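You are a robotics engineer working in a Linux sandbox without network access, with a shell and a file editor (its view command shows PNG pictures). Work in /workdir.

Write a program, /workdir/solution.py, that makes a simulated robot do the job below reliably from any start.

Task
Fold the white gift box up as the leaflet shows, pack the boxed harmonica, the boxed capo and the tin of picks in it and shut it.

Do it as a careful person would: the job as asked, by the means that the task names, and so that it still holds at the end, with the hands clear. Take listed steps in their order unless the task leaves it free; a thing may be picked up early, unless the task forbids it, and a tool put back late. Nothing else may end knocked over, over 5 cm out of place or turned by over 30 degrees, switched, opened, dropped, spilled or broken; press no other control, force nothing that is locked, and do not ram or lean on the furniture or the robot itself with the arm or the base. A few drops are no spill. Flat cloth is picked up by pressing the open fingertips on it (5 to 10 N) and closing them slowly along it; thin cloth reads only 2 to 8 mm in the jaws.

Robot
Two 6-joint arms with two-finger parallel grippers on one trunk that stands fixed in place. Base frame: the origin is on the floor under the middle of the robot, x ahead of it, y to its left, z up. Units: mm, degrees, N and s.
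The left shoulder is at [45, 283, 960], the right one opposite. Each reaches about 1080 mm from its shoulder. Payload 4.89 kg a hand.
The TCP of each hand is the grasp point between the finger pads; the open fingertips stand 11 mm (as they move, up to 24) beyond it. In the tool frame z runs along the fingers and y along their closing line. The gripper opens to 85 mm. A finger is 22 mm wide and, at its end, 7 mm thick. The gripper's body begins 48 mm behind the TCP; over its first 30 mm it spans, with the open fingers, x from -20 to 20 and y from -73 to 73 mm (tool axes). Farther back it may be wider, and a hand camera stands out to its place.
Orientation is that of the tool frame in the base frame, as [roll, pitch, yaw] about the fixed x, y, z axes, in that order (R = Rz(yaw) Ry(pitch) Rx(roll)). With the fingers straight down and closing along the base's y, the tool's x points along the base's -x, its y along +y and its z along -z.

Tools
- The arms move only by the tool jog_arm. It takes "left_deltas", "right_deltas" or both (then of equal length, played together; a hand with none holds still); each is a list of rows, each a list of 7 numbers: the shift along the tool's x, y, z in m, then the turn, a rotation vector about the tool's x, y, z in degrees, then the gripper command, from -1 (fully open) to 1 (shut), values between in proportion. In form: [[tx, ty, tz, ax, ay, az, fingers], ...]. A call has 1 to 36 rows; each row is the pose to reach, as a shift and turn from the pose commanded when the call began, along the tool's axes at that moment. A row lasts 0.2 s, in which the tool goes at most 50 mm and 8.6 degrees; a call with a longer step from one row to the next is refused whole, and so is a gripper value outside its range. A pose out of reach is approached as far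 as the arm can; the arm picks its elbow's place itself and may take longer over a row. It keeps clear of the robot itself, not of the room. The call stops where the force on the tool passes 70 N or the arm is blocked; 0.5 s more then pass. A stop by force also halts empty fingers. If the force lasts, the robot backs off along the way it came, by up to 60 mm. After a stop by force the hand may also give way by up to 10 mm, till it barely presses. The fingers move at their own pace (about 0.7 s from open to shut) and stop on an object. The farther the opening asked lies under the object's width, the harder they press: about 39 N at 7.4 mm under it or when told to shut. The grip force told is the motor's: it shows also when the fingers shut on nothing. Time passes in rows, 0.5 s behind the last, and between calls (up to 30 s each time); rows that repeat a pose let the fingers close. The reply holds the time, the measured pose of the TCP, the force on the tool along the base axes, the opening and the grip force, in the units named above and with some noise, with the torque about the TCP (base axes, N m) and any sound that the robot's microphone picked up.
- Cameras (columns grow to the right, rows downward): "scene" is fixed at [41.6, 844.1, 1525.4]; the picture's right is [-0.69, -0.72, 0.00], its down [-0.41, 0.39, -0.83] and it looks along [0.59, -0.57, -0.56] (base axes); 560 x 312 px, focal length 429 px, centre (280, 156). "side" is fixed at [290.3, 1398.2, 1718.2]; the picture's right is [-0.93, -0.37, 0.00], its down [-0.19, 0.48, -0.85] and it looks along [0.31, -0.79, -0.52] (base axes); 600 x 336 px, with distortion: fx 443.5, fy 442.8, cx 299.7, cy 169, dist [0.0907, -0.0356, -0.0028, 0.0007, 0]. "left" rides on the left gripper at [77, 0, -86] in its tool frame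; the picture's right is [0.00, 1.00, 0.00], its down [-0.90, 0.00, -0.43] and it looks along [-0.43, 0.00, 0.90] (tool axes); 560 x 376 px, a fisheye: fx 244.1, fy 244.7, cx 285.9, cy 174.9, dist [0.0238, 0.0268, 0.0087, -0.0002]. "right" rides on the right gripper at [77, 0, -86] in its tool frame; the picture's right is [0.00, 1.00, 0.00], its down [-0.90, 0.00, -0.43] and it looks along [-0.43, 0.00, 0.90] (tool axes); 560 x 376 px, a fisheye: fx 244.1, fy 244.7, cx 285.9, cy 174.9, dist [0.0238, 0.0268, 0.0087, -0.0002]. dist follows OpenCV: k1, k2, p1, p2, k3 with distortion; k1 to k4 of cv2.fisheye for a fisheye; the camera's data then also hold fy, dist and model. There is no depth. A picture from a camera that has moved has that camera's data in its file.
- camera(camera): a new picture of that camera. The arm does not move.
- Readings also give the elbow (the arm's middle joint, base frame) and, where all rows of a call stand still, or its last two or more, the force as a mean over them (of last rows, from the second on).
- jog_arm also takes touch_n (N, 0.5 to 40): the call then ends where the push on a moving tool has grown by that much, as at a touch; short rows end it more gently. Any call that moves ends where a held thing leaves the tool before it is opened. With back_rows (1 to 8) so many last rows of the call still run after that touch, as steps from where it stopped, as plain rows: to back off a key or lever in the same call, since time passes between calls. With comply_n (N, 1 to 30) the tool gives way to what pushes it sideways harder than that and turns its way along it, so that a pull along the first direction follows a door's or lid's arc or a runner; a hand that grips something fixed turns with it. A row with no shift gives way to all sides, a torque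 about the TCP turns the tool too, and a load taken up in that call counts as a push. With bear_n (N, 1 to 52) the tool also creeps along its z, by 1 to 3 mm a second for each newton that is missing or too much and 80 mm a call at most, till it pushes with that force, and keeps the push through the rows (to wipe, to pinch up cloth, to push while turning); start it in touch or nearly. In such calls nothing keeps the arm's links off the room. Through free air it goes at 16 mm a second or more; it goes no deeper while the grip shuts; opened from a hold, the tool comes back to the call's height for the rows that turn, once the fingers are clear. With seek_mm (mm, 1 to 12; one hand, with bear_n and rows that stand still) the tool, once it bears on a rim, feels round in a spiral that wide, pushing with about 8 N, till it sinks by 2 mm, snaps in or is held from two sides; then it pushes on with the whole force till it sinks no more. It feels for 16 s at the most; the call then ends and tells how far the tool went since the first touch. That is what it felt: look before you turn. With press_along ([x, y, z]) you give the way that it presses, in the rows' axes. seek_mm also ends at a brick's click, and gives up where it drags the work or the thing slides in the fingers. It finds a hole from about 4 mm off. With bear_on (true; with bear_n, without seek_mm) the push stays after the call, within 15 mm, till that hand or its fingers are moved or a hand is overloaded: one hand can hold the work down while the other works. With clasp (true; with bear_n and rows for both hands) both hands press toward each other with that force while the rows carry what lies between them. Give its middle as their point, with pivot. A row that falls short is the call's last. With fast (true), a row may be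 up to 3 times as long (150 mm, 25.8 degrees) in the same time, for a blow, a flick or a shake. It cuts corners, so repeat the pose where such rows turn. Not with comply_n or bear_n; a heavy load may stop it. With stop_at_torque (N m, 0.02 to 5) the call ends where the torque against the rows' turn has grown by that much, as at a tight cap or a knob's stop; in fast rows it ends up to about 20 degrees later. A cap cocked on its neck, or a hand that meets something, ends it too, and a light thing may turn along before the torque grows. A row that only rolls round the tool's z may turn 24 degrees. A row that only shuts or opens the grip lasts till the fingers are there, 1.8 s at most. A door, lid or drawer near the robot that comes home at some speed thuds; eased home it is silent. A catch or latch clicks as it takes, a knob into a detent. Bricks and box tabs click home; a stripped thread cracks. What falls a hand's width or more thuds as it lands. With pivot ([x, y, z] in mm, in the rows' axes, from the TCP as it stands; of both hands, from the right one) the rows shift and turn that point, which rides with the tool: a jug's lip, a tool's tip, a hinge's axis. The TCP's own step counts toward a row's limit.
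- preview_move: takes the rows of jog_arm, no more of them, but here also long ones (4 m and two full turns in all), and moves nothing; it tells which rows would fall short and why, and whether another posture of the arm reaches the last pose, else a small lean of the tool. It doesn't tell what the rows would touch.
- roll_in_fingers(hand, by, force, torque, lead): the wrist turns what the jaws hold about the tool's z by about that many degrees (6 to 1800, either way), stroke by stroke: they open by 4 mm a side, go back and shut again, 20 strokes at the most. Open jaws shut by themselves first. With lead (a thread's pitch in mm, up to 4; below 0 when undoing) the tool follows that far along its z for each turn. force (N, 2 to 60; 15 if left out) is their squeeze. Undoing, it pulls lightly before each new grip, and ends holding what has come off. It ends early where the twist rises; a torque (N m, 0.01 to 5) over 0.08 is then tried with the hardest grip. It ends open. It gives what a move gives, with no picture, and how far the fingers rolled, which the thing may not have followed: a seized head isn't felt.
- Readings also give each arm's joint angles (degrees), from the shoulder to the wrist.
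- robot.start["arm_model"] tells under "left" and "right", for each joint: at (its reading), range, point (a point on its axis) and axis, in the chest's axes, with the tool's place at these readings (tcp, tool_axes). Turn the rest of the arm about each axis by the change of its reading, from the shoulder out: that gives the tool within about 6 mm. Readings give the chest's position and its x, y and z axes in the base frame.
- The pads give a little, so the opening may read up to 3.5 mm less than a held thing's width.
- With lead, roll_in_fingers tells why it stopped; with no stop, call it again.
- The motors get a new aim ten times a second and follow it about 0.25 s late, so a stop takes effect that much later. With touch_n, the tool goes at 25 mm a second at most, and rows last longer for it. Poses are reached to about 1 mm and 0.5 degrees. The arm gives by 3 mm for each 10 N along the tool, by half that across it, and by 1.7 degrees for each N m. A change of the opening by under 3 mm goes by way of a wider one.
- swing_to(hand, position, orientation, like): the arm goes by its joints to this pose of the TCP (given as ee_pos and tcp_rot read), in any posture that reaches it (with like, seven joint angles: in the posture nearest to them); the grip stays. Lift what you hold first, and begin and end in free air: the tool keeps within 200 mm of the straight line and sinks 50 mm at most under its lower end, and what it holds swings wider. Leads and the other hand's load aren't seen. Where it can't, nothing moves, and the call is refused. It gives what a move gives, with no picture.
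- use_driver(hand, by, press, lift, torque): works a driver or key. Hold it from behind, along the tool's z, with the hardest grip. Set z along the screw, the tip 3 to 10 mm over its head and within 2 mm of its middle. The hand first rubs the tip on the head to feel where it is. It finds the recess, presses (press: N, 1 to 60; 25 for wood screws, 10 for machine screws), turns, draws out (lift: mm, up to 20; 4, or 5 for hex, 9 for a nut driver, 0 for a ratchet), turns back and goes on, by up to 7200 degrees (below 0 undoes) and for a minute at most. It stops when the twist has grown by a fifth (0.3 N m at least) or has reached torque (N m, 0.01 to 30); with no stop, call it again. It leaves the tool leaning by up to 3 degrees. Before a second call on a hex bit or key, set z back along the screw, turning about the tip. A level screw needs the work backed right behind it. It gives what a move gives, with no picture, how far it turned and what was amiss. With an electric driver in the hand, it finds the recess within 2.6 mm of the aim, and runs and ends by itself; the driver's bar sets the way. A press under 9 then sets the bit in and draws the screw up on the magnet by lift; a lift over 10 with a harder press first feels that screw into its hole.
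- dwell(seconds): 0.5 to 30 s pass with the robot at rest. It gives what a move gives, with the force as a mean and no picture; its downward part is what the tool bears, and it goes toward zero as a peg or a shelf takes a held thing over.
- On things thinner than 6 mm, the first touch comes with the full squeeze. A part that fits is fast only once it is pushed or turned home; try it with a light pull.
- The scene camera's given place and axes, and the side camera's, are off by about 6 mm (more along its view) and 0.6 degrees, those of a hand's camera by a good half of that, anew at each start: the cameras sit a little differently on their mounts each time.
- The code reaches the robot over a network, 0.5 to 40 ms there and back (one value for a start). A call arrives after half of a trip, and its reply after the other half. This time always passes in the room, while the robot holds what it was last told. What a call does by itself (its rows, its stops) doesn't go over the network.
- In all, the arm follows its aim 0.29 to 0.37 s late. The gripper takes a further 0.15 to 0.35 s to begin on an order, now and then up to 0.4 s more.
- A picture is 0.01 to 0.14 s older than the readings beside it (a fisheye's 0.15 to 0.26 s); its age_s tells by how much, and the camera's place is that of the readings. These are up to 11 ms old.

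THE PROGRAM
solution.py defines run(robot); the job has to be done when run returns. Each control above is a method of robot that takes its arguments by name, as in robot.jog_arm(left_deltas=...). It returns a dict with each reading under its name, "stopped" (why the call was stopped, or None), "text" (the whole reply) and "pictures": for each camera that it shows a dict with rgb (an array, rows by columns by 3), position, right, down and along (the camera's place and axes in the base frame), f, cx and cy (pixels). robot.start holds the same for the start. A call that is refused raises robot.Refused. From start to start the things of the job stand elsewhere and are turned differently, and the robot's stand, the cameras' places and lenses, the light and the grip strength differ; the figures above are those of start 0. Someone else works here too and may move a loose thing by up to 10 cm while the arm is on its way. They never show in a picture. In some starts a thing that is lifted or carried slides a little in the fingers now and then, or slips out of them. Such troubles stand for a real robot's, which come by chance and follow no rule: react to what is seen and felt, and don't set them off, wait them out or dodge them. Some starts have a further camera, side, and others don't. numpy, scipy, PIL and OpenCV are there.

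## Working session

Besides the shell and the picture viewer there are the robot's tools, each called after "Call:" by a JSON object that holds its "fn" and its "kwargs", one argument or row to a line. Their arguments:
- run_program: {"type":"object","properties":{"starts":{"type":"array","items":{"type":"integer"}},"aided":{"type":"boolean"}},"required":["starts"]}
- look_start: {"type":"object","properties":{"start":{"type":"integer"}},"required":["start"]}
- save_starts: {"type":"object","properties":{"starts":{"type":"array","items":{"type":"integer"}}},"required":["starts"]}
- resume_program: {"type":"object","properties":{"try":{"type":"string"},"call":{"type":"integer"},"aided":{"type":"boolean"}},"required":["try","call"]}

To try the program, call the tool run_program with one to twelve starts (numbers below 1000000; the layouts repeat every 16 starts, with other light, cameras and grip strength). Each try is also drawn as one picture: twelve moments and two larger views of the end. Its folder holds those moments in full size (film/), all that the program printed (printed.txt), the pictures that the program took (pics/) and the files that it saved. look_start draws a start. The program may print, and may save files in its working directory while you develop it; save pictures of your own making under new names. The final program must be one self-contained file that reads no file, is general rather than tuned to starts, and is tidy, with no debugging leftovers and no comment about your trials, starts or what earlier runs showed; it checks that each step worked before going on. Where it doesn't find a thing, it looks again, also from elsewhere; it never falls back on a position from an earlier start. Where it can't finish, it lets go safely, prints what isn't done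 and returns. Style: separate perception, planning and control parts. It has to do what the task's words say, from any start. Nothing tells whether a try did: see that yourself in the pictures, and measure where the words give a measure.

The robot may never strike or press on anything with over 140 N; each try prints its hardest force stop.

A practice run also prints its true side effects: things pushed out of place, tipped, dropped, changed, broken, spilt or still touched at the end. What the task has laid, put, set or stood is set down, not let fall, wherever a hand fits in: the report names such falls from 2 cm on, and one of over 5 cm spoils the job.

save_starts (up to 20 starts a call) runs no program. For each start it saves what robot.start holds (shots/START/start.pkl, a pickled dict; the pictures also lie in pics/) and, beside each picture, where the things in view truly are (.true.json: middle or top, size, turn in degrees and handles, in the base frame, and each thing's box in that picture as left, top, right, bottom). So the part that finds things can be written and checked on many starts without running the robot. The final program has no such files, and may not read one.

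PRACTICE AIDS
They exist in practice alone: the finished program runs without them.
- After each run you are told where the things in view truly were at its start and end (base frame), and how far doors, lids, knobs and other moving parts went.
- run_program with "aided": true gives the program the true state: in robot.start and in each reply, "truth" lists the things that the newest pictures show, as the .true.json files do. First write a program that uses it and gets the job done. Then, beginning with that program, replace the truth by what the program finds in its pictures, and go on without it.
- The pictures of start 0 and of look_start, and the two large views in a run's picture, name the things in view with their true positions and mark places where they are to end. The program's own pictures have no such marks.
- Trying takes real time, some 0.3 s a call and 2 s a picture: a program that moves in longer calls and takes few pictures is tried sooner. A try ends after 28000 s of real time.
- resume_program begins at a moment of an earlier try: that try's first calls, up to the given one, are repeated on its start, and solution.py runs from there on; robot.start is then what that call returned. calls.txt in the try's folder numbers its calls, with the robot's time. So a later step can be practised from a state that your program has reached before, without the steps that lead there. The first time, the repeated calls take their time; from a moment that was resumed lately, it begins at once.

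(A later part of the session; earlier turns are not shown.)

View /workdir/v/m_scene0.png

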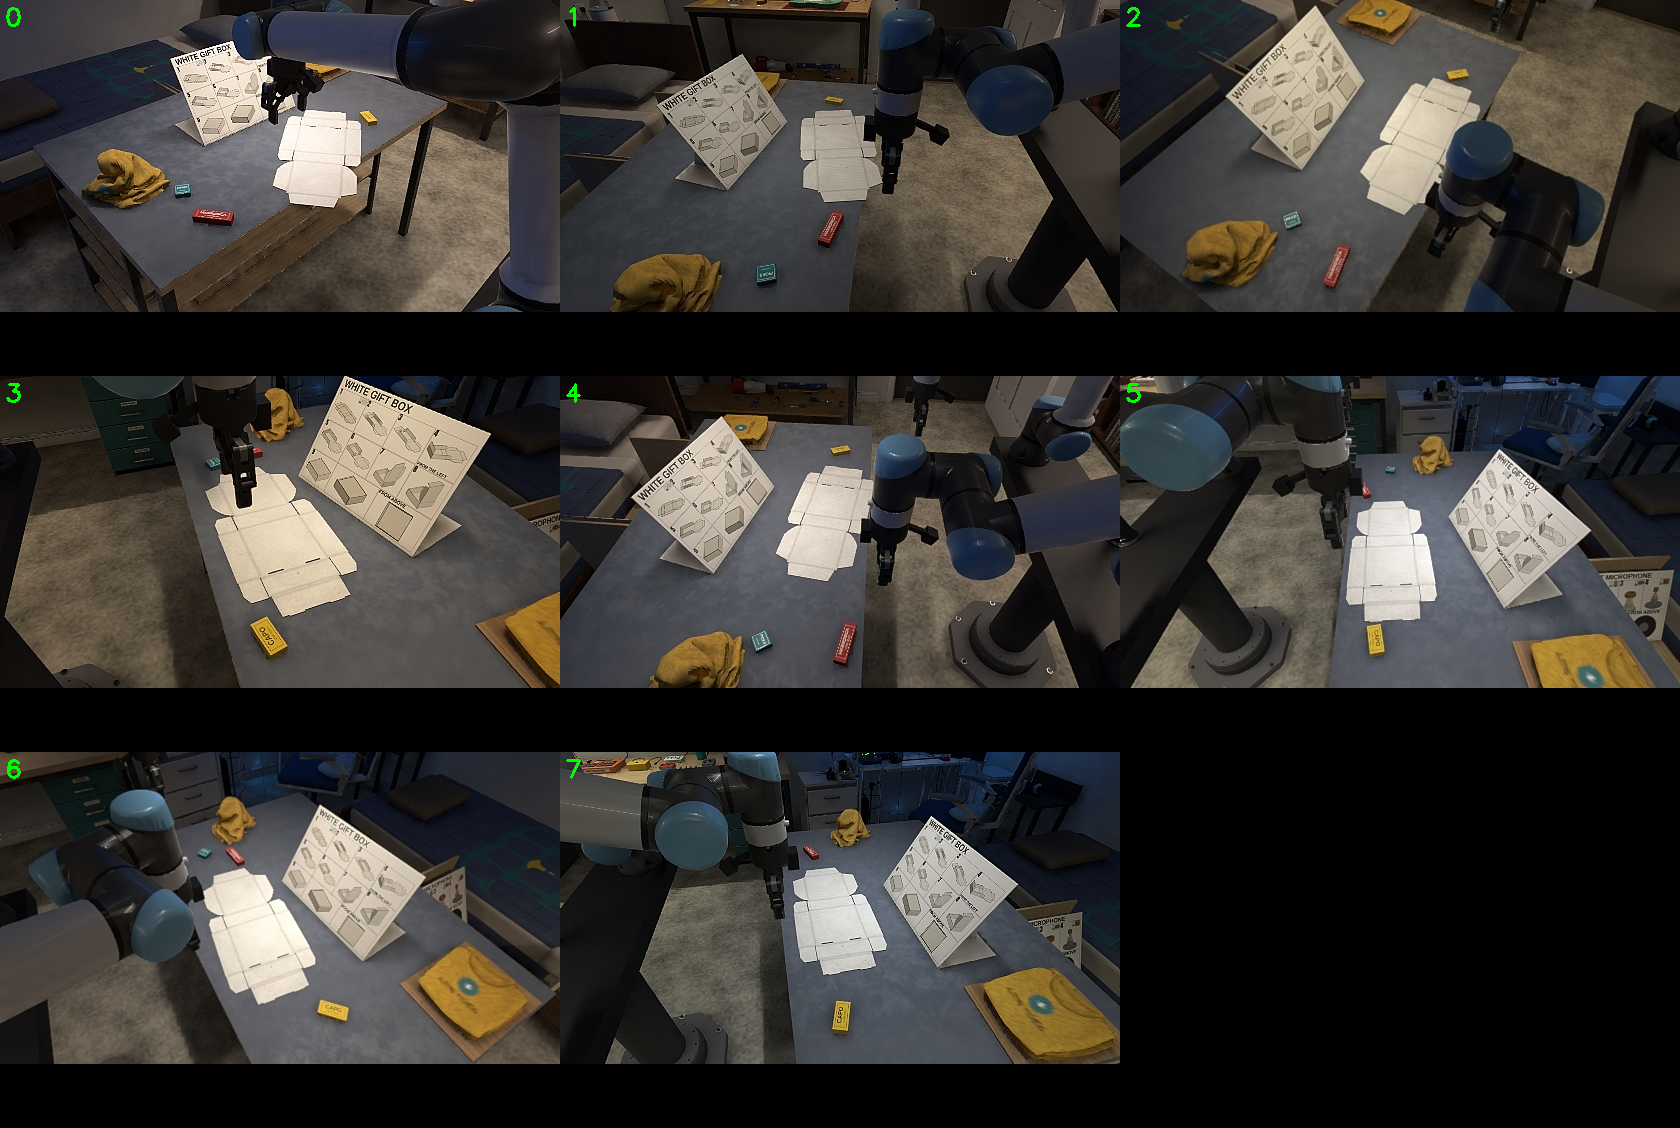

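View /workdir/v/m_right0.png

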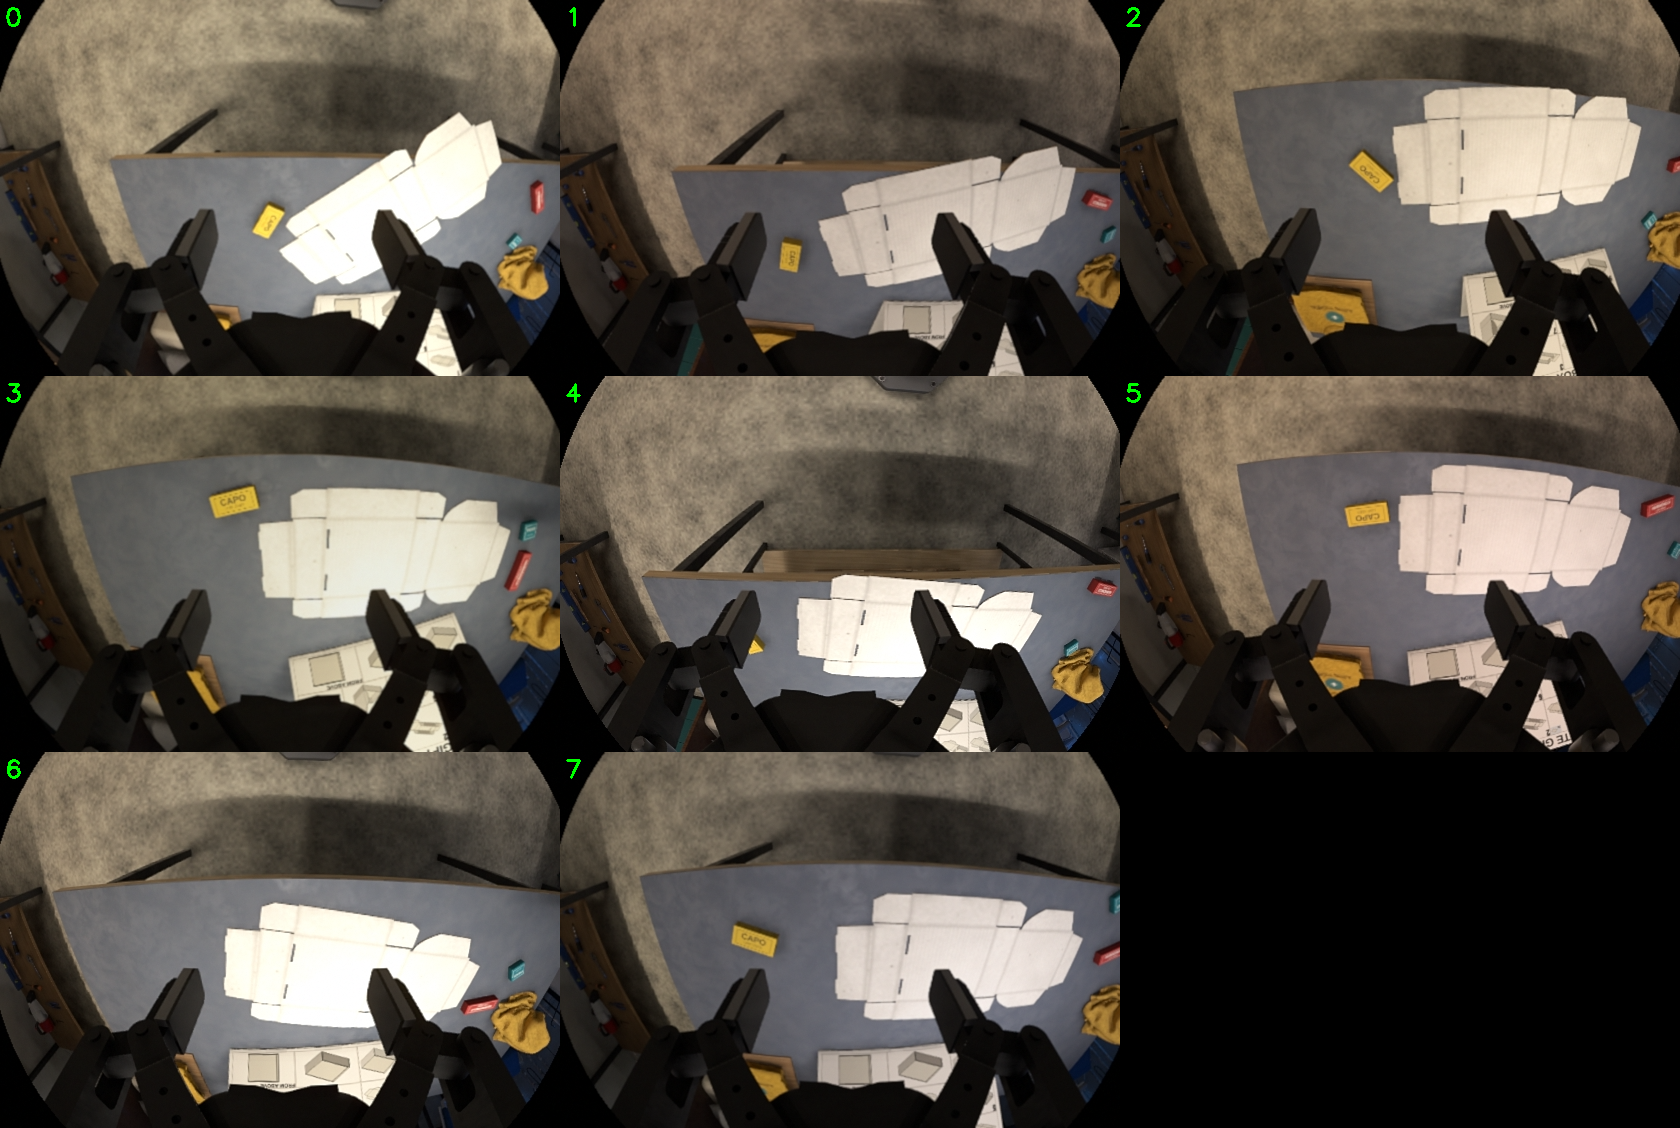

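View /workdir/v/m_scene1.png

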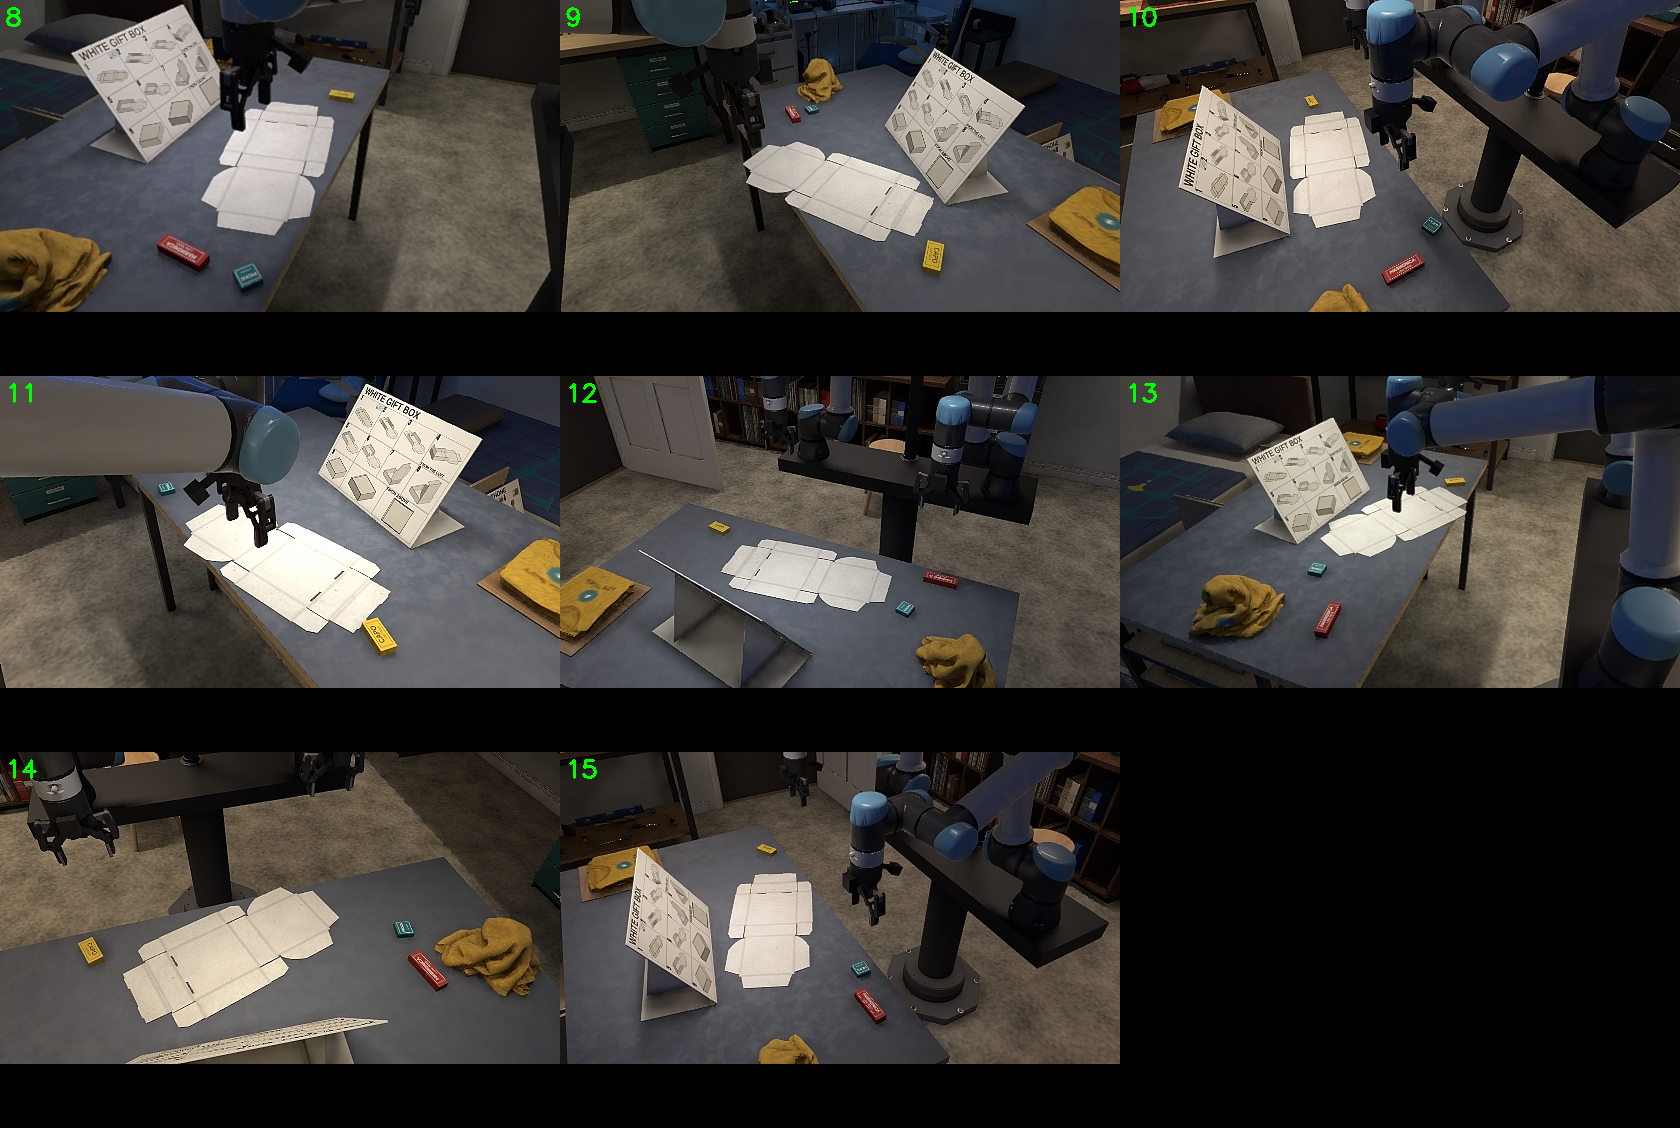

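```bash
cd /workdir; python3 - <<'E'
import json,glob,pickle,numpy as np
acc={}
for s in range(16):
    T={}
    for f in glob.glob(f'/workdir/shots/{s}/pics/*.true.json'):
        for t in json.load(open(f))['things']: T[t['name']]=t
    b=T['white gift box']
    ax=None
    for n in ['white gift box lid','white gift box lid flap']:
        if n in T: ax=np.array(T[n]['axis'])
    yaw=np.arctan2(ax[1],ax[0]); yaw=np.radians(b['yaw'])
    R=np.array([[np.cos(yaw),-np.sin(yaw),0],[np.sin(yaw),np.cos(yaw),0],[0,0,1]])
    c=np.array(T['white gift box inside']['top']); c[2]=740
    for n,t in T.items():
        if n.startswith('white'):
            for k in ['centre','pivot','handles','top']:
                if k in t:
                    p=np.array(t[k]).reshape(-1,3)[0]
                    acc.setdefault((n,k),[]).append((p-c)@R)
            if 'axis' in t: acc.setdefault((n,'axis'),[]).append(np.array(t['axis'])@R); acc.setdefault((n,'so'),[]).append(t['shut_open'])
            if s==2: print(t)
for k in sorted(acc): print(k,len(acc[k]),np.round(np.mean(acc[k],0),1),np.round(np.std(acc[k],0),1))
E
```

```text
{'name': 'white gift box', 'centre': [757.0, -132.0, 741.0], 'size': [163.0, 173.0, 3.0], 'yaw': 5.0, 'tilt': 0, 'foot_top_z': [740.0, 743.0], 'box': [63, 194, 146, 263]}
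{'name': 'white gift box inside', 'top': [756.0, -130.0, 743.0], 'size': [136.0, 136.0], 'yaw': 5.0}
{'name': 'white gift box left front ear', 'centre': [659.0, -254.0, 741.0], 'handles': [[672.0, -275.0, 741.0]], 'moves': 'turns', 'axis': [-1.0, -0.09, 0.0], 'pivot': [656.0, -225.0, 741.0], 'now': -0.0, 'shut_open': [90.0, 0.0], 'box': [42, 180, 64, 201]}
{'name': 'white gift box inner wall', 'centre': [773.0, -304.0, 741.0], 'handles': [[774.0, -322.0, 741.0]], 'moves': 'turns', 'axis': [-1.0, -0.09, 0.0], 'pivot': [770.0, -277.0, 741.0], 'now': -0.0, 'shut_open': [90.0, 0.0], 'box': [39, 201, 78, 253]}
{'name': 'white gift box wall top', 'centre': [770.0, -274.0, 741.0], 'moves': 'turns', 'axis': [-1.0, -0.09, 0.0], 'pivot': [770.0, -271.0, 741.0], 'now': -0.0, 'shut_open': [90.0, 0.0], 'box': [50, 202, 79, 253]}
{'name': 'white gift box front wall', 'centre': [767.0, -245.0, 741.0], 'moves': 'turns', 'axis': [-1.0, -0.09, 0.0], 'pivot': [765.0, -218.0, 741.0], 'now': -0.0, 'shut_open': [90.0, 0.0], 'box': [50, 199, 93, 257]}
{'name': 'white gift box lid flap', 'centre': [727.0, 192.0, 741.0], 'handles': [[725.0, 206.0, 741.0]], 'moves': 'turns', 'axis': [1.0, 0.09, 0.0], 'pivot': [729.0, 170.0, 741.0], 'now': -0.0, 'shut_open': [90.0, 0.0], 'box': [216, 196, 253, 258]}
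{'name': 'white gift box left lid wing', 'centre': [639.0, 83.0, 741.0], 'handles': [[621.0, 94.0, 741.0]], 'moves': 'turns', 'axis': [-0.09, 1.0, 0.0], 'pivot': [660.0, 82.0, 741.0], 'now': 0.0, 'shut_open': [90.0, 0.0], 'box': [139, 171, 212, 201]}
{'name': 'white gift box left side', 'centre': [649.0, -142.0, 741.0], 'moves': 'turns', 'axis': [-0.09, 1.0, 0.0], 'pivot': [675.0, -139.0, 741.0], 'now': 0.0, 'shut_open': [90.0, 0.0], 'box': [55, 174, 116, 204]}
{'name': 'white gift box right front ear', 'centre': [875.0, -234.0, 741.0], 'handles': [[872.0, -257.0, 741.0]], 'moves': 'turns', 'axis': [-1.0, -0.09, 0.0], 'pivot': [873.0, -205.0, 741.0], 'now': -0.0, 'shut_open': [90.0, 0.0], 'box': [80, 253, 103, 271]}
{'name': 'white gift box lid', 'centre': [736.0, 89.0, 741.0], 'moves': 'turns', 'axis': [1.0, 0.09, 0.0], 'pivot': [744.0, 7.0, 741.0], 'now': 0.0, 'shut_open': [90.0, 0.0], 'box': [138, 191, 234, 262]}
{'name': 'white gift box right side', 'centre': [864.0, -122.0, 741.0], 'moves': 'turns', 'axis': [0.09, -1.0, 0.0], 'pivot': [838.0, -124.0, 741.0], 'now': -0.0, 'shut_open': [90.0, 0.0], 'box': [93, 251, 151, 278]}
{'name': 'white gift box left back ear', 'centre': [639.0, -30.0, 741.0], 'handles': [[647.0, -6.0, 741.0]], 'moves': 'turns', 'axis': [1.0, 0.09, 0.0], 'pivot': [641.0, -59.0, 741.0], 'now': 0.0, 'shut_open': [90.0, 0.0], 'box': [107, 173, 139, 198]}
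('white gift box', 'centre') 16 [-0.  -1.8  1. ] [0.4 0.5 0. ]
('white gift box back wall', 'axis') 9 [1. 0. 0.] [0. 0. 0.]
('white gift box back wall', 'centre') 9 [ -0.2 111.4   1. ] [0.8 0.5 0. ]
('white gift box back wall', 'pivot') 9 [-0.3 84.8  1. ] [0.4 0.4 0. ]
('white gift box back wall', 'so') 9 [90.  0.] [0. 0.]
('white gift box front wall', 'axis') 14 [-1.  0.  0.] [0. 0. 0.]
('white gift box front wall', 'centre') 14 [-1.000e-01 -1.151e+02  1.000e+00] [0.7 0.4 0. ]
('white gift box front wall', 'pivot') 14 [  0.1 -88.2   1. ] [0.6 0.3 0. ]
('white gift box front wall', 'so') 14 [90.  0.] [0. 0.]
('white gift box inner wall', 'axis') 13 [-1.  0.  0.] [0. 0. 0.]
('white gift box inner wall', 'centre') 13 [ 1.000e-01 -1.741e+02  1.000e+00] [1.  0.5 0. ]
('white gift box inner wall', 'handles') 13 [-1.000e-01 -1.924e+02  1.000e+00] [1.1 0.5 0. ]
('white gift box inner wall', 'pivot') 13 [  -0.  -148.1    1. ] [0.9 0.4 0. ]
('white gift box inner wall', 'so') 13 [90.  0.] [0. 0.]
('white gift box inside', 'top') 16 [0. 0. 3.] [0. 0. 0.]
('white gift box left back ear', 'axis') 16 [ 1. -0.  0.] [0. 0. 0.]
('white gift box left back ear', 'centre') 16 [-108.   110.8    1. ] [0.6 0.6 0. ]
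('white gift box left back ear', 'handles') 16 [-97.4 133.3   1. ] [0.8 0.5 0. ]
('white gift box left back ear', 'pivot') 16 [-108.8   81.4    1. ] [0.5 0.5 0. ]
('white gift box left back ear', 'so') 16 [90.  0.] [0. 0.]
('white gift box left front ear', 'axis') 16 [-1.  0.  0.] [0. 0. 0.]
('white gift box left front ear', 'centre') 16 [-108.  -114.3    1. ] [0.7 0.5 0. ]
('white gift box left front ear', 'handles') 16 [ -97.5 -136.9    1. ] [1.  0.5 0. ]
('white gift box left front ear', 'pivot') 16 [-108.8  -85.1    1. ] [0.6 0.7 0. ]
('white gift box left front ear', 'so') 16 [90.  0.] [0. 0.]
('white gift box left lid wing', 'axis') 16 [0. 1. 0.] [0. 0. 0.]
('white gift box left lid wing', 'centre') 16 [-97.7 223.    1. ] [1.  0.5 0. ]
('white gift box left lid wing', 'handles') 16 [-114.2  235.5    1. ] [1.1 0.5 0. ]
('white gift box left lid wing', 'pivot') 16 [-77.1 219.6   1. ] [1.2 0.3 0. ]
('white gift box left lid wing', 'so') 16 [90.  0.] [0. 0.]
('white gift box left side', 'axis') 16 [0. 1. 0.] [0. 0. 0.]
('white gift box left side', 'centre') 16 [-108.1   -1.7    1. ] [0.3 0.7 0. ]
('white gift box left side', 'pivot') 16 [-81.5  -1.6   1. ] [0.4 0.4 0. ]
('white gift box left side', 'so') 16 [90.  0.] [0. 0.]
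('white gift box lid', 'axis') 16 [ 1. -0.  0.] [0. 0. 0.]
('white gift box lid', 'centre') 16 [1.000e-01 2.195e+02 1.000e+00] [1.2 0.4 0. ]
('white gift box lid', 'pivot') 16 [-1.000e-01  1.379e+02  1.000e+00] [0.8 0.3 0. ]
('white gift box lid', 'so') 16 [90.  0.] [0. 0.]
('white gift box lid flap', 'axis') 16 [ 1. -0.  0.] [0. 0. 0.]
('white gift box lid flap', 'centre') 16 [ -0.  322.9   1. ] [1.7 0.4 0. ]
('white gift box lid flap', 'handles') 16 [-1.000e-01  3.379e+02  1.000e+00] [1.6 0.3 0. ]
('white gift box lid flap', 'pivot') 16 [-1.00e-01  3.01e+02  1.00e+00] [1.5 0.3 0. ]
('white gift box lid flap', 'so') 16 [90.  0.] [0. 0.]
('white gift box right back ear', 'axis') 3 [ 1. -0.  0.] [0. 0. 0.]
('white gift box right back ear', 'centre') 3 [107.8 110.5   1. ] [0.4 0.4 0. ]
('white gift box right back ear', 'handles') 3 [103.6 133.4   1. ] [0.3 0.3 0. ]
('white gift box right back ear', 'pivot') 3 [108.5  80.9   1. ] [0.2 0.4 0. ]
('white gift box right back ear', 'so') 3 [90.  0.] [0. 0.]
('white gift box right front ear', 'axis') 8 [-1.  0.  0.] [0. 0. 0.]
('white gift box right front ear', 'centre') 8 [ 108.2 -114.4    1. ] [0.8 0.7 0. ]
('white gift box right front ear', 'handles') 8 [ 104.  -137.1    1. ] [1.  0.7 0. ]
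('white gift box right front ear', 'pivot') 8 [109.  -84.9   1. ] [0.6 0.8 0. ]
('white gift box right front ear', 'so') 8 [90.  0.] [0. 0.]
('white gift box right lid wing', 'axis') 9 [ 0. -1.  0.] [0. 0. 0.]
('white gift box right lid wing', 'centre') 9 [ 97.2 223.    1. ] [1.1 0.7 0. ]
('white gift box right lid wing', 'handles') 9 [113.8 235.2   1. ] [1.2 0.8 0. ]
('white gift box right lid wing', 'pivot') 9 [ 76.8 219.4   1. ] [1.2 0.8 0. ]
('white gift box right lid wing', 'so') 9 [90.  0.] [0. 0.]
('white gift box right side', 'axis') 4 [-0. -1.  0.] [0. 0. 0.]
('white gift box right side', 'centre') 4 [108.6  -1.8   1. ] [0.5 0.8 0. ]
('white gift box right side', 'pivot') 4 [81.9 -1.6  1. ] [0.3 0.8 0. ]
('white gift box right side', 'so') 4 [90.  0.] [0. 0.]
('white gift box wall top', 'axis') 14 [-1.  0.  0.] [0. 0. 0.]
('white gift box wall top', 'centre') 14 [   0.  -144.9    1. ] [1.  0.4 0. ]
('white gift box wall top', 'pivot') 14 [ 1.000e-01 -1.412e+02  1.000e+00] [0.8 0.5 0. ]
('white gift box wall top', 'so') 14 [90.  0.] [0. 0.]
```

```bash
mkdir -p /workdir/dev; cd /workdir; cat > dev/cam.py <<'E'
import numpy as np, cv2, json
def cam_axes(c): return np.array([c['right'],c['down'],c['along']],float)
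def project(c,P):
    P=np.asarray(P,float); q=(P-np.asarray(c['position']))@cam_axes(c).T
    f=c['f']; fy=c.get('fy',f); m=c.get('model')
    if m=='fisheye':
        r=np.hypot(q[...,0],q[...,1])+1e-9; th=np.arctan2(r,q[...,2]); k=c['dist']
        td=th*(1+k[0]*th**2+k[1]*th**4+k[2]*th**6+k[3]*th**8)
        x=q[...,0]/r*td; y=q[...,1]/r*td
    else:
        x=q[...,0]/q[...,2]; y=q[...,1]/q[...,2]
        if m:
            k1,k2,p1,p2,k3=c['dist']; r2=x*x+y*y; g=1+k1*r2+k2*r2**2+k3*r2**3
            x,y=x*g+2*p1*x*y+p2*(r2+2*x*x), y*g+p1*(r2+2*y*y)+2*p2*x*y
    return np.stack([c['cx']+f*x,c['cy']+fy*y],-1)
def rays(c,uv):
    uv=np.asarray(uv,float).reshape(-1,1,2); f=c['f']; fy=c.get('fy',f)
    K=np.array([[f,0,c['cx']],[0,fy,c['cy']],[0,0,1]]); m=c.get('model')
    if m=='fisheye': n=cv2.fisheye.undistortPoints(uv,K,np.array(c['dist'],float))
    else: n=cv2.undistortPoints(uv,K,np.array(c['dist'],float) if m else None)
    d=np.c_[n.reshape(-1,2),np.ones(len(uv))]@cam_axes(c)
    return d/np.linalg.norm(d,axis=1)[:,None]
def onplane(c,uv,z):
    d=rays(c,uv); p=np.asarray(c['position'],float)
    return p+d*((z-p[2])/d[:,2])[:,None]
def tri(cs,uvs):
    A=np.zeros((3,3)); b=np.zeros(3)
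    for c,uv in zip(cs,uvs):
        d=rays(c,uv)[0]; M=np.eye(3)-np.outer(d,d); A+=M; b+=M@np.asarray(c['position'])
    return np.linalg.solve(A,b)
def load(png):
    c=json.load(open(png[:-4]+'.json')); c['rgb']=cv2.imread(png)[:,:,::-1]; return c
def rect(c,o,ex,ey,w,h,s):
    u,v=np.meshgrid(np.arange(int(w*s))/s,np.arange(int(h*s))/s)
    P=np.asarray(o)+u[...,None]*np.asarray(ex)+v[...,None]*np.asarray(ey)
    uv=project(c,P).astype(np.float32)
    return cv2.remap(np.ascontiguousarray(c['rgb']),uv[...,0],uv[...,1],cv2.INTER_CUBIC)
E
python3 - <<'E'
import sys; sys.path.insert(0,'/workdir/dev')
from cam import *
import pickle
d=pickle.load(open('/workdir/shots/3/start.pkl','rb'))
P=d['pictures']
ims=[cv2.resize(P[c]['rgb'][:,:,::-1],None,fx=2,fy=2,interpolation=cv2.INTER_CUBIC) for c in ['scene','side']]
w=max(i.shape[1] for i in ims)
cv2.imwrite('/workdir/v/a.png',np.vstack([cv2.copyMakeBorder(i,0,0,0,w-i.shape[1],0) for i in ims]))
print(onplane(P['right'],[[296,325],[466,274]],742))
print(onplane(P['scene'],[[415,181],[299,108]],742))
E
```

```text
[[1223.63269649 -225.89376444  742.        ]
 [1055.52230928  272.65936248  742.        ]]
[[1044.35648855 -247.83266296  742.        ]
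 [ 903.27636891  132.36219695  742.        ]]
```

View /workdir/v/a.png

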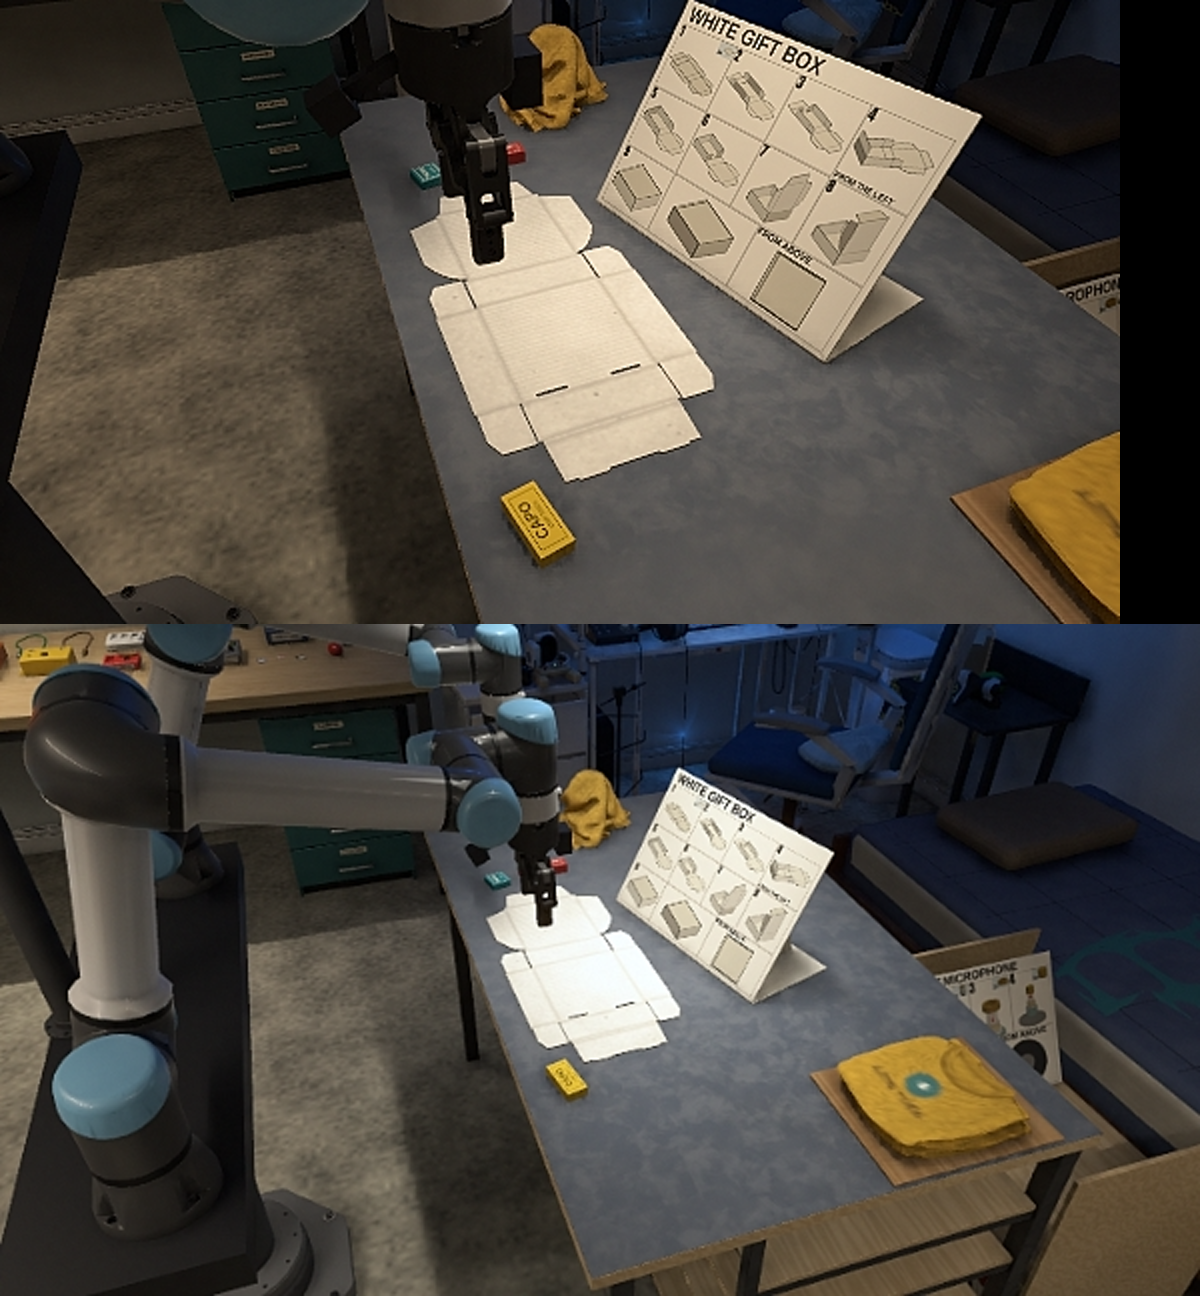

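```bash
cd /workdir; cat > solution.py <<'E'
import numpy as np, pickle
from scipy.spatial.transform import Rotation as Rot, Slerp
def pose(r,h): return np.array(r[h+'_ee_pos'],float), Rot.from_euler('xyz',r[h+'_tcp_rot'],degrees=True).as_matrix()
class C:
    def __init__(s,robot): s.r=robot; s.last=robot.start; s.cmd={h:pose(s.last,h) for h in('left','right')}
    def go(s,h,p,R,g=-1):
        p0,R0=s.cmd[h]; p=np.array(p,float)
        rv=Rot.from_matrix(R0.T@R).as_rotvec(degrees=True); d=R0.T@(p-p0)
        n=int(max(np.linalg.norm(d)/40,np.linalg.norm(rv)/8))+1
        rows=[list(d*k/n/1000)+list(rv*k/n)+[g] for k in range(1,n+1)]
        s.last=s.r.jog_arm(**{h+'_deltas':rows}); s.cmd[h]=(p,R)
        print(h,p.round(1),s.last[h+'_ee_pos'],s.last['stopped'],list(s.last.get('pictures',{})))
        return s.last
def run(robot):
    c=C(robot)
    print([a for a in dir(robot) if not a.startswith('_')])
    a=np.array([1044,-248,742.]); b=np.array([903,132,742.])
    e=(b-a)/np.linalg.norm(b-a); nh=np.array([e[1],-e[0],0]); lean=np.radians(25)
    up=nh*np.sin(lean)+np.array([0,0,np.cos(lean)])
    t=np.radians(45)
    z=nh*np.sin(t)-np.array([0,0,np.cos(t)]); y=e; x=np.cross(y,z); R=np.c_[x,y,z]
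    along=R@np.array([-.43,0,.9])
    r=c.go('left',[650,400,1050],c.cmd['left'][1]); print(r['text'])
    for v in (240,150,70):
      for u in (60,155,250,345):
        tgt=a+e*u+up*v
        cam=tgt-along*165
        c.go('right',cam-R@np.array([77,0,-86.]),R)
        r=robot.camera(camera='right')
    print(r['text']); print(r.keys())
    Rd=np.diag([-1.,1,-1])
    c.go('right',[750,-100,950],Rd)
    for p in ([780,-230,860],[780,-100,860],[780,50,860],[780,180,860]):
        c.go('right',p,Rd); robot.camera(camera='right')
E
```

```text
(no output)
```

Call:
{"fn": "run_program", "kwargs": {
  "starts": [3]
}}

```text
start 3: the program ran to its end; ended at 35 s after 34 calls; force stops 0; side effects: none; picture: runs/002_start3/film.png
truly, at the start (base frame, mm): white gift box middle [755.0, -102.0, 741.0], turned 2.0 degrees; boxed harmonica middle [786.0, 318.0, 750.0], turned -90.0 degrees; white gift box inside top [755.0, -100.0, 743.0], turned 2.0 degrees; boxed capo middle [643.0, -340.0, 749.0], turned 12.0 degrees; tin of picks middle [680.0, 300.0, 748.0], turned 13.0 degrees; white gift box lid flap middle [746.0, 223.0, 741.0], turned to -0.0 degrees (shut 90.0, open 0.0); white gift box lid middle [749.0, 119.0, 741.0], turned to 0.0 degrees (shut 90.0, open 0.0); white gift box left lid wing middle [651.0, 120.0, 741.0], turned to 0.0 degrees (shut 90.0, open 0.0); white gift box left front ear middle [650.0, -217.0, 741.0], turned to -0.0 degrees (shut 90.0, open 0.0); white gift box right lid wing middle [846.0, 125.0, 741.0], turned to 0.0 degrees (shut 90.0, open 0.0); white gift box wall top middle [759.0, -245.0, 741.0], turned to -0.0 degrees (shut 90.0, open 0.0); white gift box inner wall middle [760.0, -274.0, 741.0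], turned to -0.0 degrees (shut 90.0, open 0.0); white gift box front wall middle [758.0, -215.0, 741.0], turned to -0.0 degrees (shut 90.0, open 0.0); white gift box left side middle [647.0, -105.0, 741.0], turned to -0.0 degrees (shut 90.0, open 0.0); white gift box back wall middle [752.0, 11.0, 741.0], turned to -0.0 degrees (shut 90.0, open 0.0); white gift box left back ear middle [644.0, 8.0, 741.0], turned to 0.0 degrees (shut 90.0, open 0.0)
truly, at the end (base frame, mm): white gift box middle [755.0, -102.0, 741.0], turned 2.0 degrees; boxed harmonica middle [786.0, 318.0, 750.0], turned -90.0 degrees; white gift box inside top [755.0, -100.0, 743.0], turned 2.0 degrees; boxed capo middle [643.0, -340.0, 749.0], turned 12.0 degrees; tin of picks middle [680.0, 300.0, 748.0], turned 13.0 degrees; white gift box lid middle [749.0, 119.0, 741.0], turned to 0.0 degrees (shut 90.0, open 0.0); white gift box right lid wing middle [846.0, 125.0, 741.0], turned to 0.0 degrees (shut 90.0, open 0.0); white gift box lid flap middle [746.0, 223.0, 741.0], turned to -0.0 degrees (shut 90.0, open 0.0); white gift box left lid wing middle [651.0, 120.0, 741.0], turned to 0.0 degrees (shut 90.0, open 0.0); white gift box back wall middle [752.0, 11.0, 741.0], turned to -0.0 degrees (shut 90.0, open 0.0); white gift box right back ear middle [860.0, 14.0, 741.0], turned to 0.0 degrees (shut 90.0, open 0.0); white gift box left back ear middle [644.0, 8.0, 741.0], turned to 0.0 degrees (shut 90.0, open 0.0); white gift box right side middle [863.0, -99.0, 741.0], turned to -0.0 degrees (shut 90.0, open 0.0); white gift box left side middle [647.0, -105.0, 741.0], turned to -0.0 degrees (shut 90.0, open 0.0); box leaflet middle [1052.0, -22.0, 873.0], turned -74.0 degrees; white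 gift box front wall middle [758.0, -215.0, 741.0], turned to -0.0 degrees (shut 90.0, open 0.0)
truly, parts that move: white gift box lid flap turns from 90 (shut) to 0 (open) degrees: -0 at the start, -0 to -0 on the way, -0 at the end; white gift box lid turns from 90 (shut) to 0 (open) degrees: 0 at the start, 0 to 0 on the way, 0 at the end; white gift box left lid wing turns from 90 (shut) to 0 (open) degrees: 0 at the start, 0 to 0 on the way, 0 at the end; white gift box left front ear turns from 90 (shut) to 0 (open) degrees: -0 at the start, -0 to -0 on the way, -0 at the end; white gift box right lid wing turns from 90 (shut) to 0 (open) degrees: 0 at the start, 0 to 0 on the way, 0 at the end; white gift box wall top turns from 90 (shut) to 0 (open) degrees: -0 at the start, -0 to -0 on the way, -0 at the end; white gift box inner wall turns from 90 (shut) to 0 (open) degrees: -0 at the start, -0 to -0 on the way, -0 at the end; white gift box front wall turns from 90 (shut) to 0 (open) degrees: -0 at the start, -0 to -0 on the way, -0 at the end
['Refused', 'start']
left [ 650.  400. 1050.] [649.4, 399.8, 1048.1] None []
time_s: 2.5
left_ee_pos: [649.4, 399.8, 1048.1]
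left_tcp_rot: [180.0, 0.0, 180.0]
left_wrist_force: [-0.3, 0.3, 0.1]
left_wrist_torque: [0.0, -0.04, -0.03]
left_gripper_width: 85.1
left_grip_force: 0.0
left_joint angles: [-11.2, 12.5, 0.0, 90.0, 102.5, 90.0, -11.2]
left_elbow: [150.6, 430.6, 1373.3]
right_ee_pos: [627.1, -255.0, 1042.5]
right_tcp_rot: [180.0, 0.0, 180.0]
right_wrist_force: [-0.7, -0.6, -1.4]
right_wrist_torque: [-0.02, 0.03, 0.01]
right_gripper_width: 85.2
right_grip_force: 0.1
right_joint angles: [3.1, 12.7, 0.0, 90.6, 103.3, 90.0, 3.1]
right_elbow: [152.7, -406.4, 1376.1]
left joints allow a turn about the tool's z of: [160.0, -180.0]
chest position: [0.1, 0.0, 959.9]
chest axes: [[1.0, 0.0, 0.0], [0.0, 1.0, 0.0], [0.0, 0.0, 1.0]]
right [1080.8 -170.3 1008. ] [1079.3, -169.8, 1010.0] None []
right [1047.7  -81.3 1008. ] [1048.1, -82.8, 1008.6] None []
right [1014.7    7.8 1008. ] [1016.1, 5.5, 1007.1] None []
right [ 981.7   96.9 1008. ] [982.8, 87.5, 1006.6] None []
right [1045.1 -183.6  926.4] [1048.0, -193.1, 925.0] None []
right [1012.1  -94.5  926.4] [1014.1, -104.1, 925.2] None []
right [979.   -5.4 926.4] [981.1, -15.9, 925.4] None []
right [946.   83.6 926.4] [948.2, 75.4, 925.4] None []
right [1013.4 -195.3  853.9] [1014.6, -204.4, 854.4] None []
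right [ 980.4 -106.3  853.9] [981.5, -113.5, 854.6] None []
right [947.3 -17.2 853.9] [950.6, -25.4, 853.7] None []
right [914.3  71.9 853.9] [917.1, 61.9, 854.4] None []
taken
dict_keys(['stopped', 'text', 'taken', 'pictures'])
right [ 750. -100.  950.] [752.3, -110.6, 950.5] None []
right [ 780. -230.  860.] [782.5, -240.2, 859.9] None []
right [ 780. -100.  860.] [782.4, -109.0, 859.6] None []
right [780.  50. 860.] [783.5, 39.3, 862.8] None []
right [780. 180. 860.] [781.6, 144.2, 860.0] None []
```

```bash
cd /workdir; ls runs/002_start3 runs/002_start3/pics runs/002_start3/film; cat runs/002_start3/calls.txt | cut -c1-250
```

```text
runs/002_start3:
calls.txt
film
film.png
pics
printed.txt
solution.py

runs/002_start3/film:
00_0s.png
01_6s.png
02_6s.png
03_14s.png
04_14s.png
05_22s.png
06_22s.png
07_29s.png
08_29s.png
09_35s.png
10_35s.png
11_35s.png

runs/002_start3/pics:
000_left.json
000_left.png
000_right.json
000_right.png
000_scene.json
000_scene.png
000_side.json
000_side.png
004_right.json
004_right.png
006_right.json
006_right.png
008_right.json
008_right.png
010_right.json
010_right.png
013_right.json
013_right.png
015_right.json
015_right.png
017_right.json
017_right.png
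019_right.json
019_right.png
022_right.json
022_right.png
024_right.json
024_right.png
026_right.json
026_right.png
028_right.json
028_right.png
032_right.json
032_right.png
034_right.json
034_right.png
036_right.json
036_right.png
039_right.json
039_right.png
1 2.5 s jog_arm
2 6.4 s jog_arm
3 6.4 s camera
4 7.7 s jog_arm
5 7.7 s camera
6 9.8 s jog_arm
7 9.8 s camera
8 11.0 s jog_arm
9 11.1 s camera
10 14.2 s jog_arm
11 14.2 s camera
12 16.3 s jog_arm
13 16.3 s camera
14 17.5 s jog_arm
15 17.5 s camera
16 18.8 s jog_arm
17 18.8 s camera
18 21.9 s jog_arm
19 21.9 s camera
20 23.3 s jog_arm
21 23.3 s camera
22 25.4 s jog_arm
23 25.4 s camera
24 26.7 s jog_arm
25 26.7 s camera
26 28.7 s jog_arm
27 30.4 s jog_arm
28 30.4 s camera
29 31.8 s jog_arm
30 31.8 s camera
31 33.3 s jog_arm
32 33.3 s camera
33 34.9 s jog_arm
34 35.0 s camera
```

View /workdir/runs/002_start3/film.png

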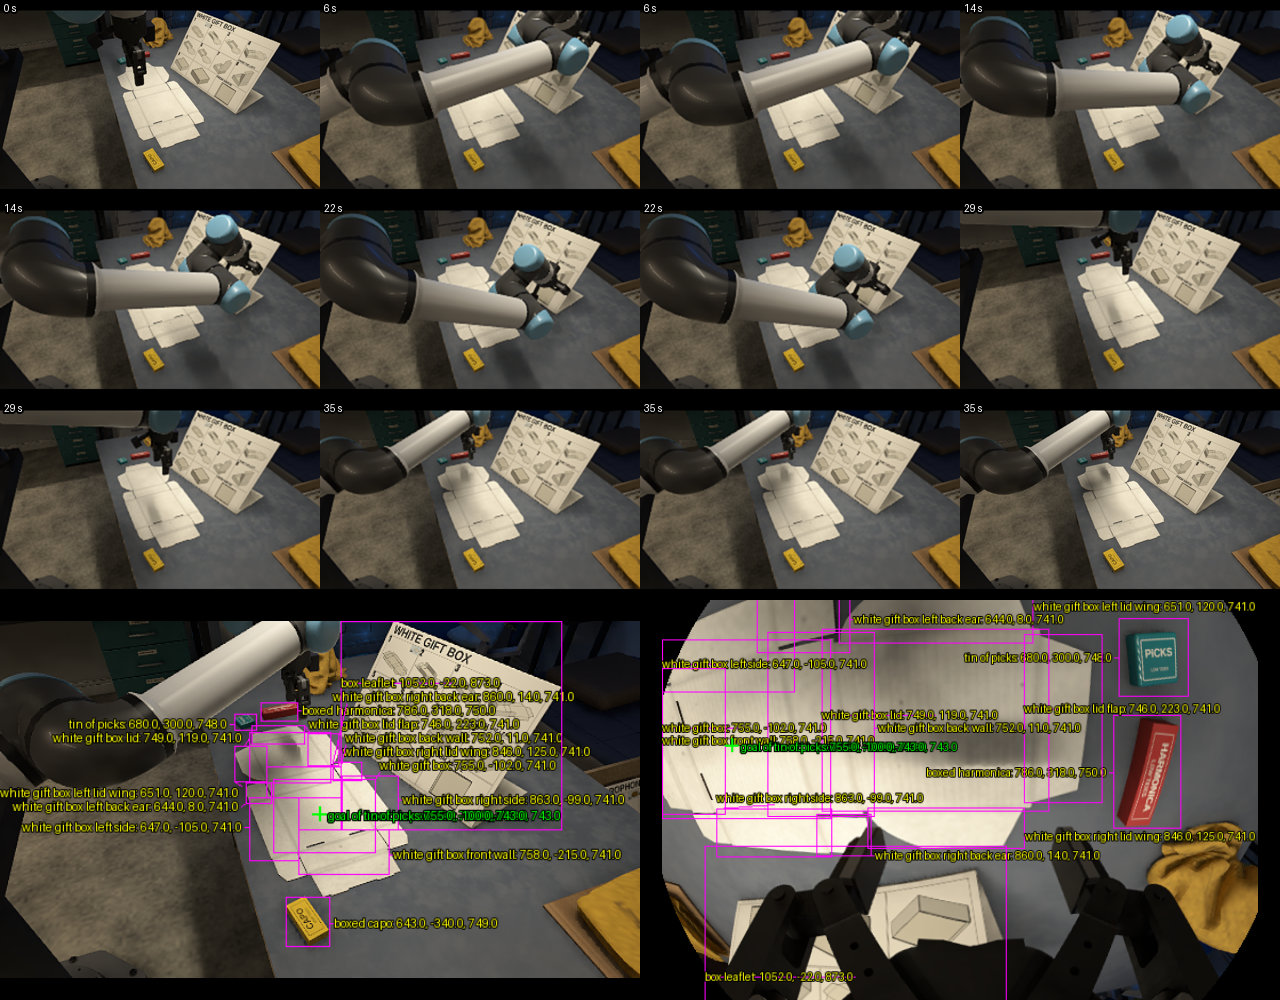

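```bash
cd /workdir; python3 - <<'E'
import sys; sys.path.insert(0,'/workdir/dev')
from cam import *
import glob
fs=sorted(glob.glob('runs/002_start3/pics/0*_right.png'))[1:13]
a=np.array([1044,-248,742.]); b=np.array([903,132,742.])
e=(b-a)/np.linalg.norm(b-a); nh=np.array([e[1],-e[0],0]); lean=np.radians(25)
up=nh*np.sin(lean)+np.array([0,0,np.cos(lean)])
ims=[]
k=0
rows=[]
for v in (240,150,70):
    row=[]
    for u in (60,155,250,345):
        c=load(fs[k]); k+=1
        row.append(rect(c,a+e*(u+85)+up*(v+70),-e,-up,170,150,2.6))
    rows.append(np.hstack(row[::-1]))
cv2.imwrite('v/a.png',np.vstack(rows)[:,:,::-1])
E
```

```text
(no output)
```

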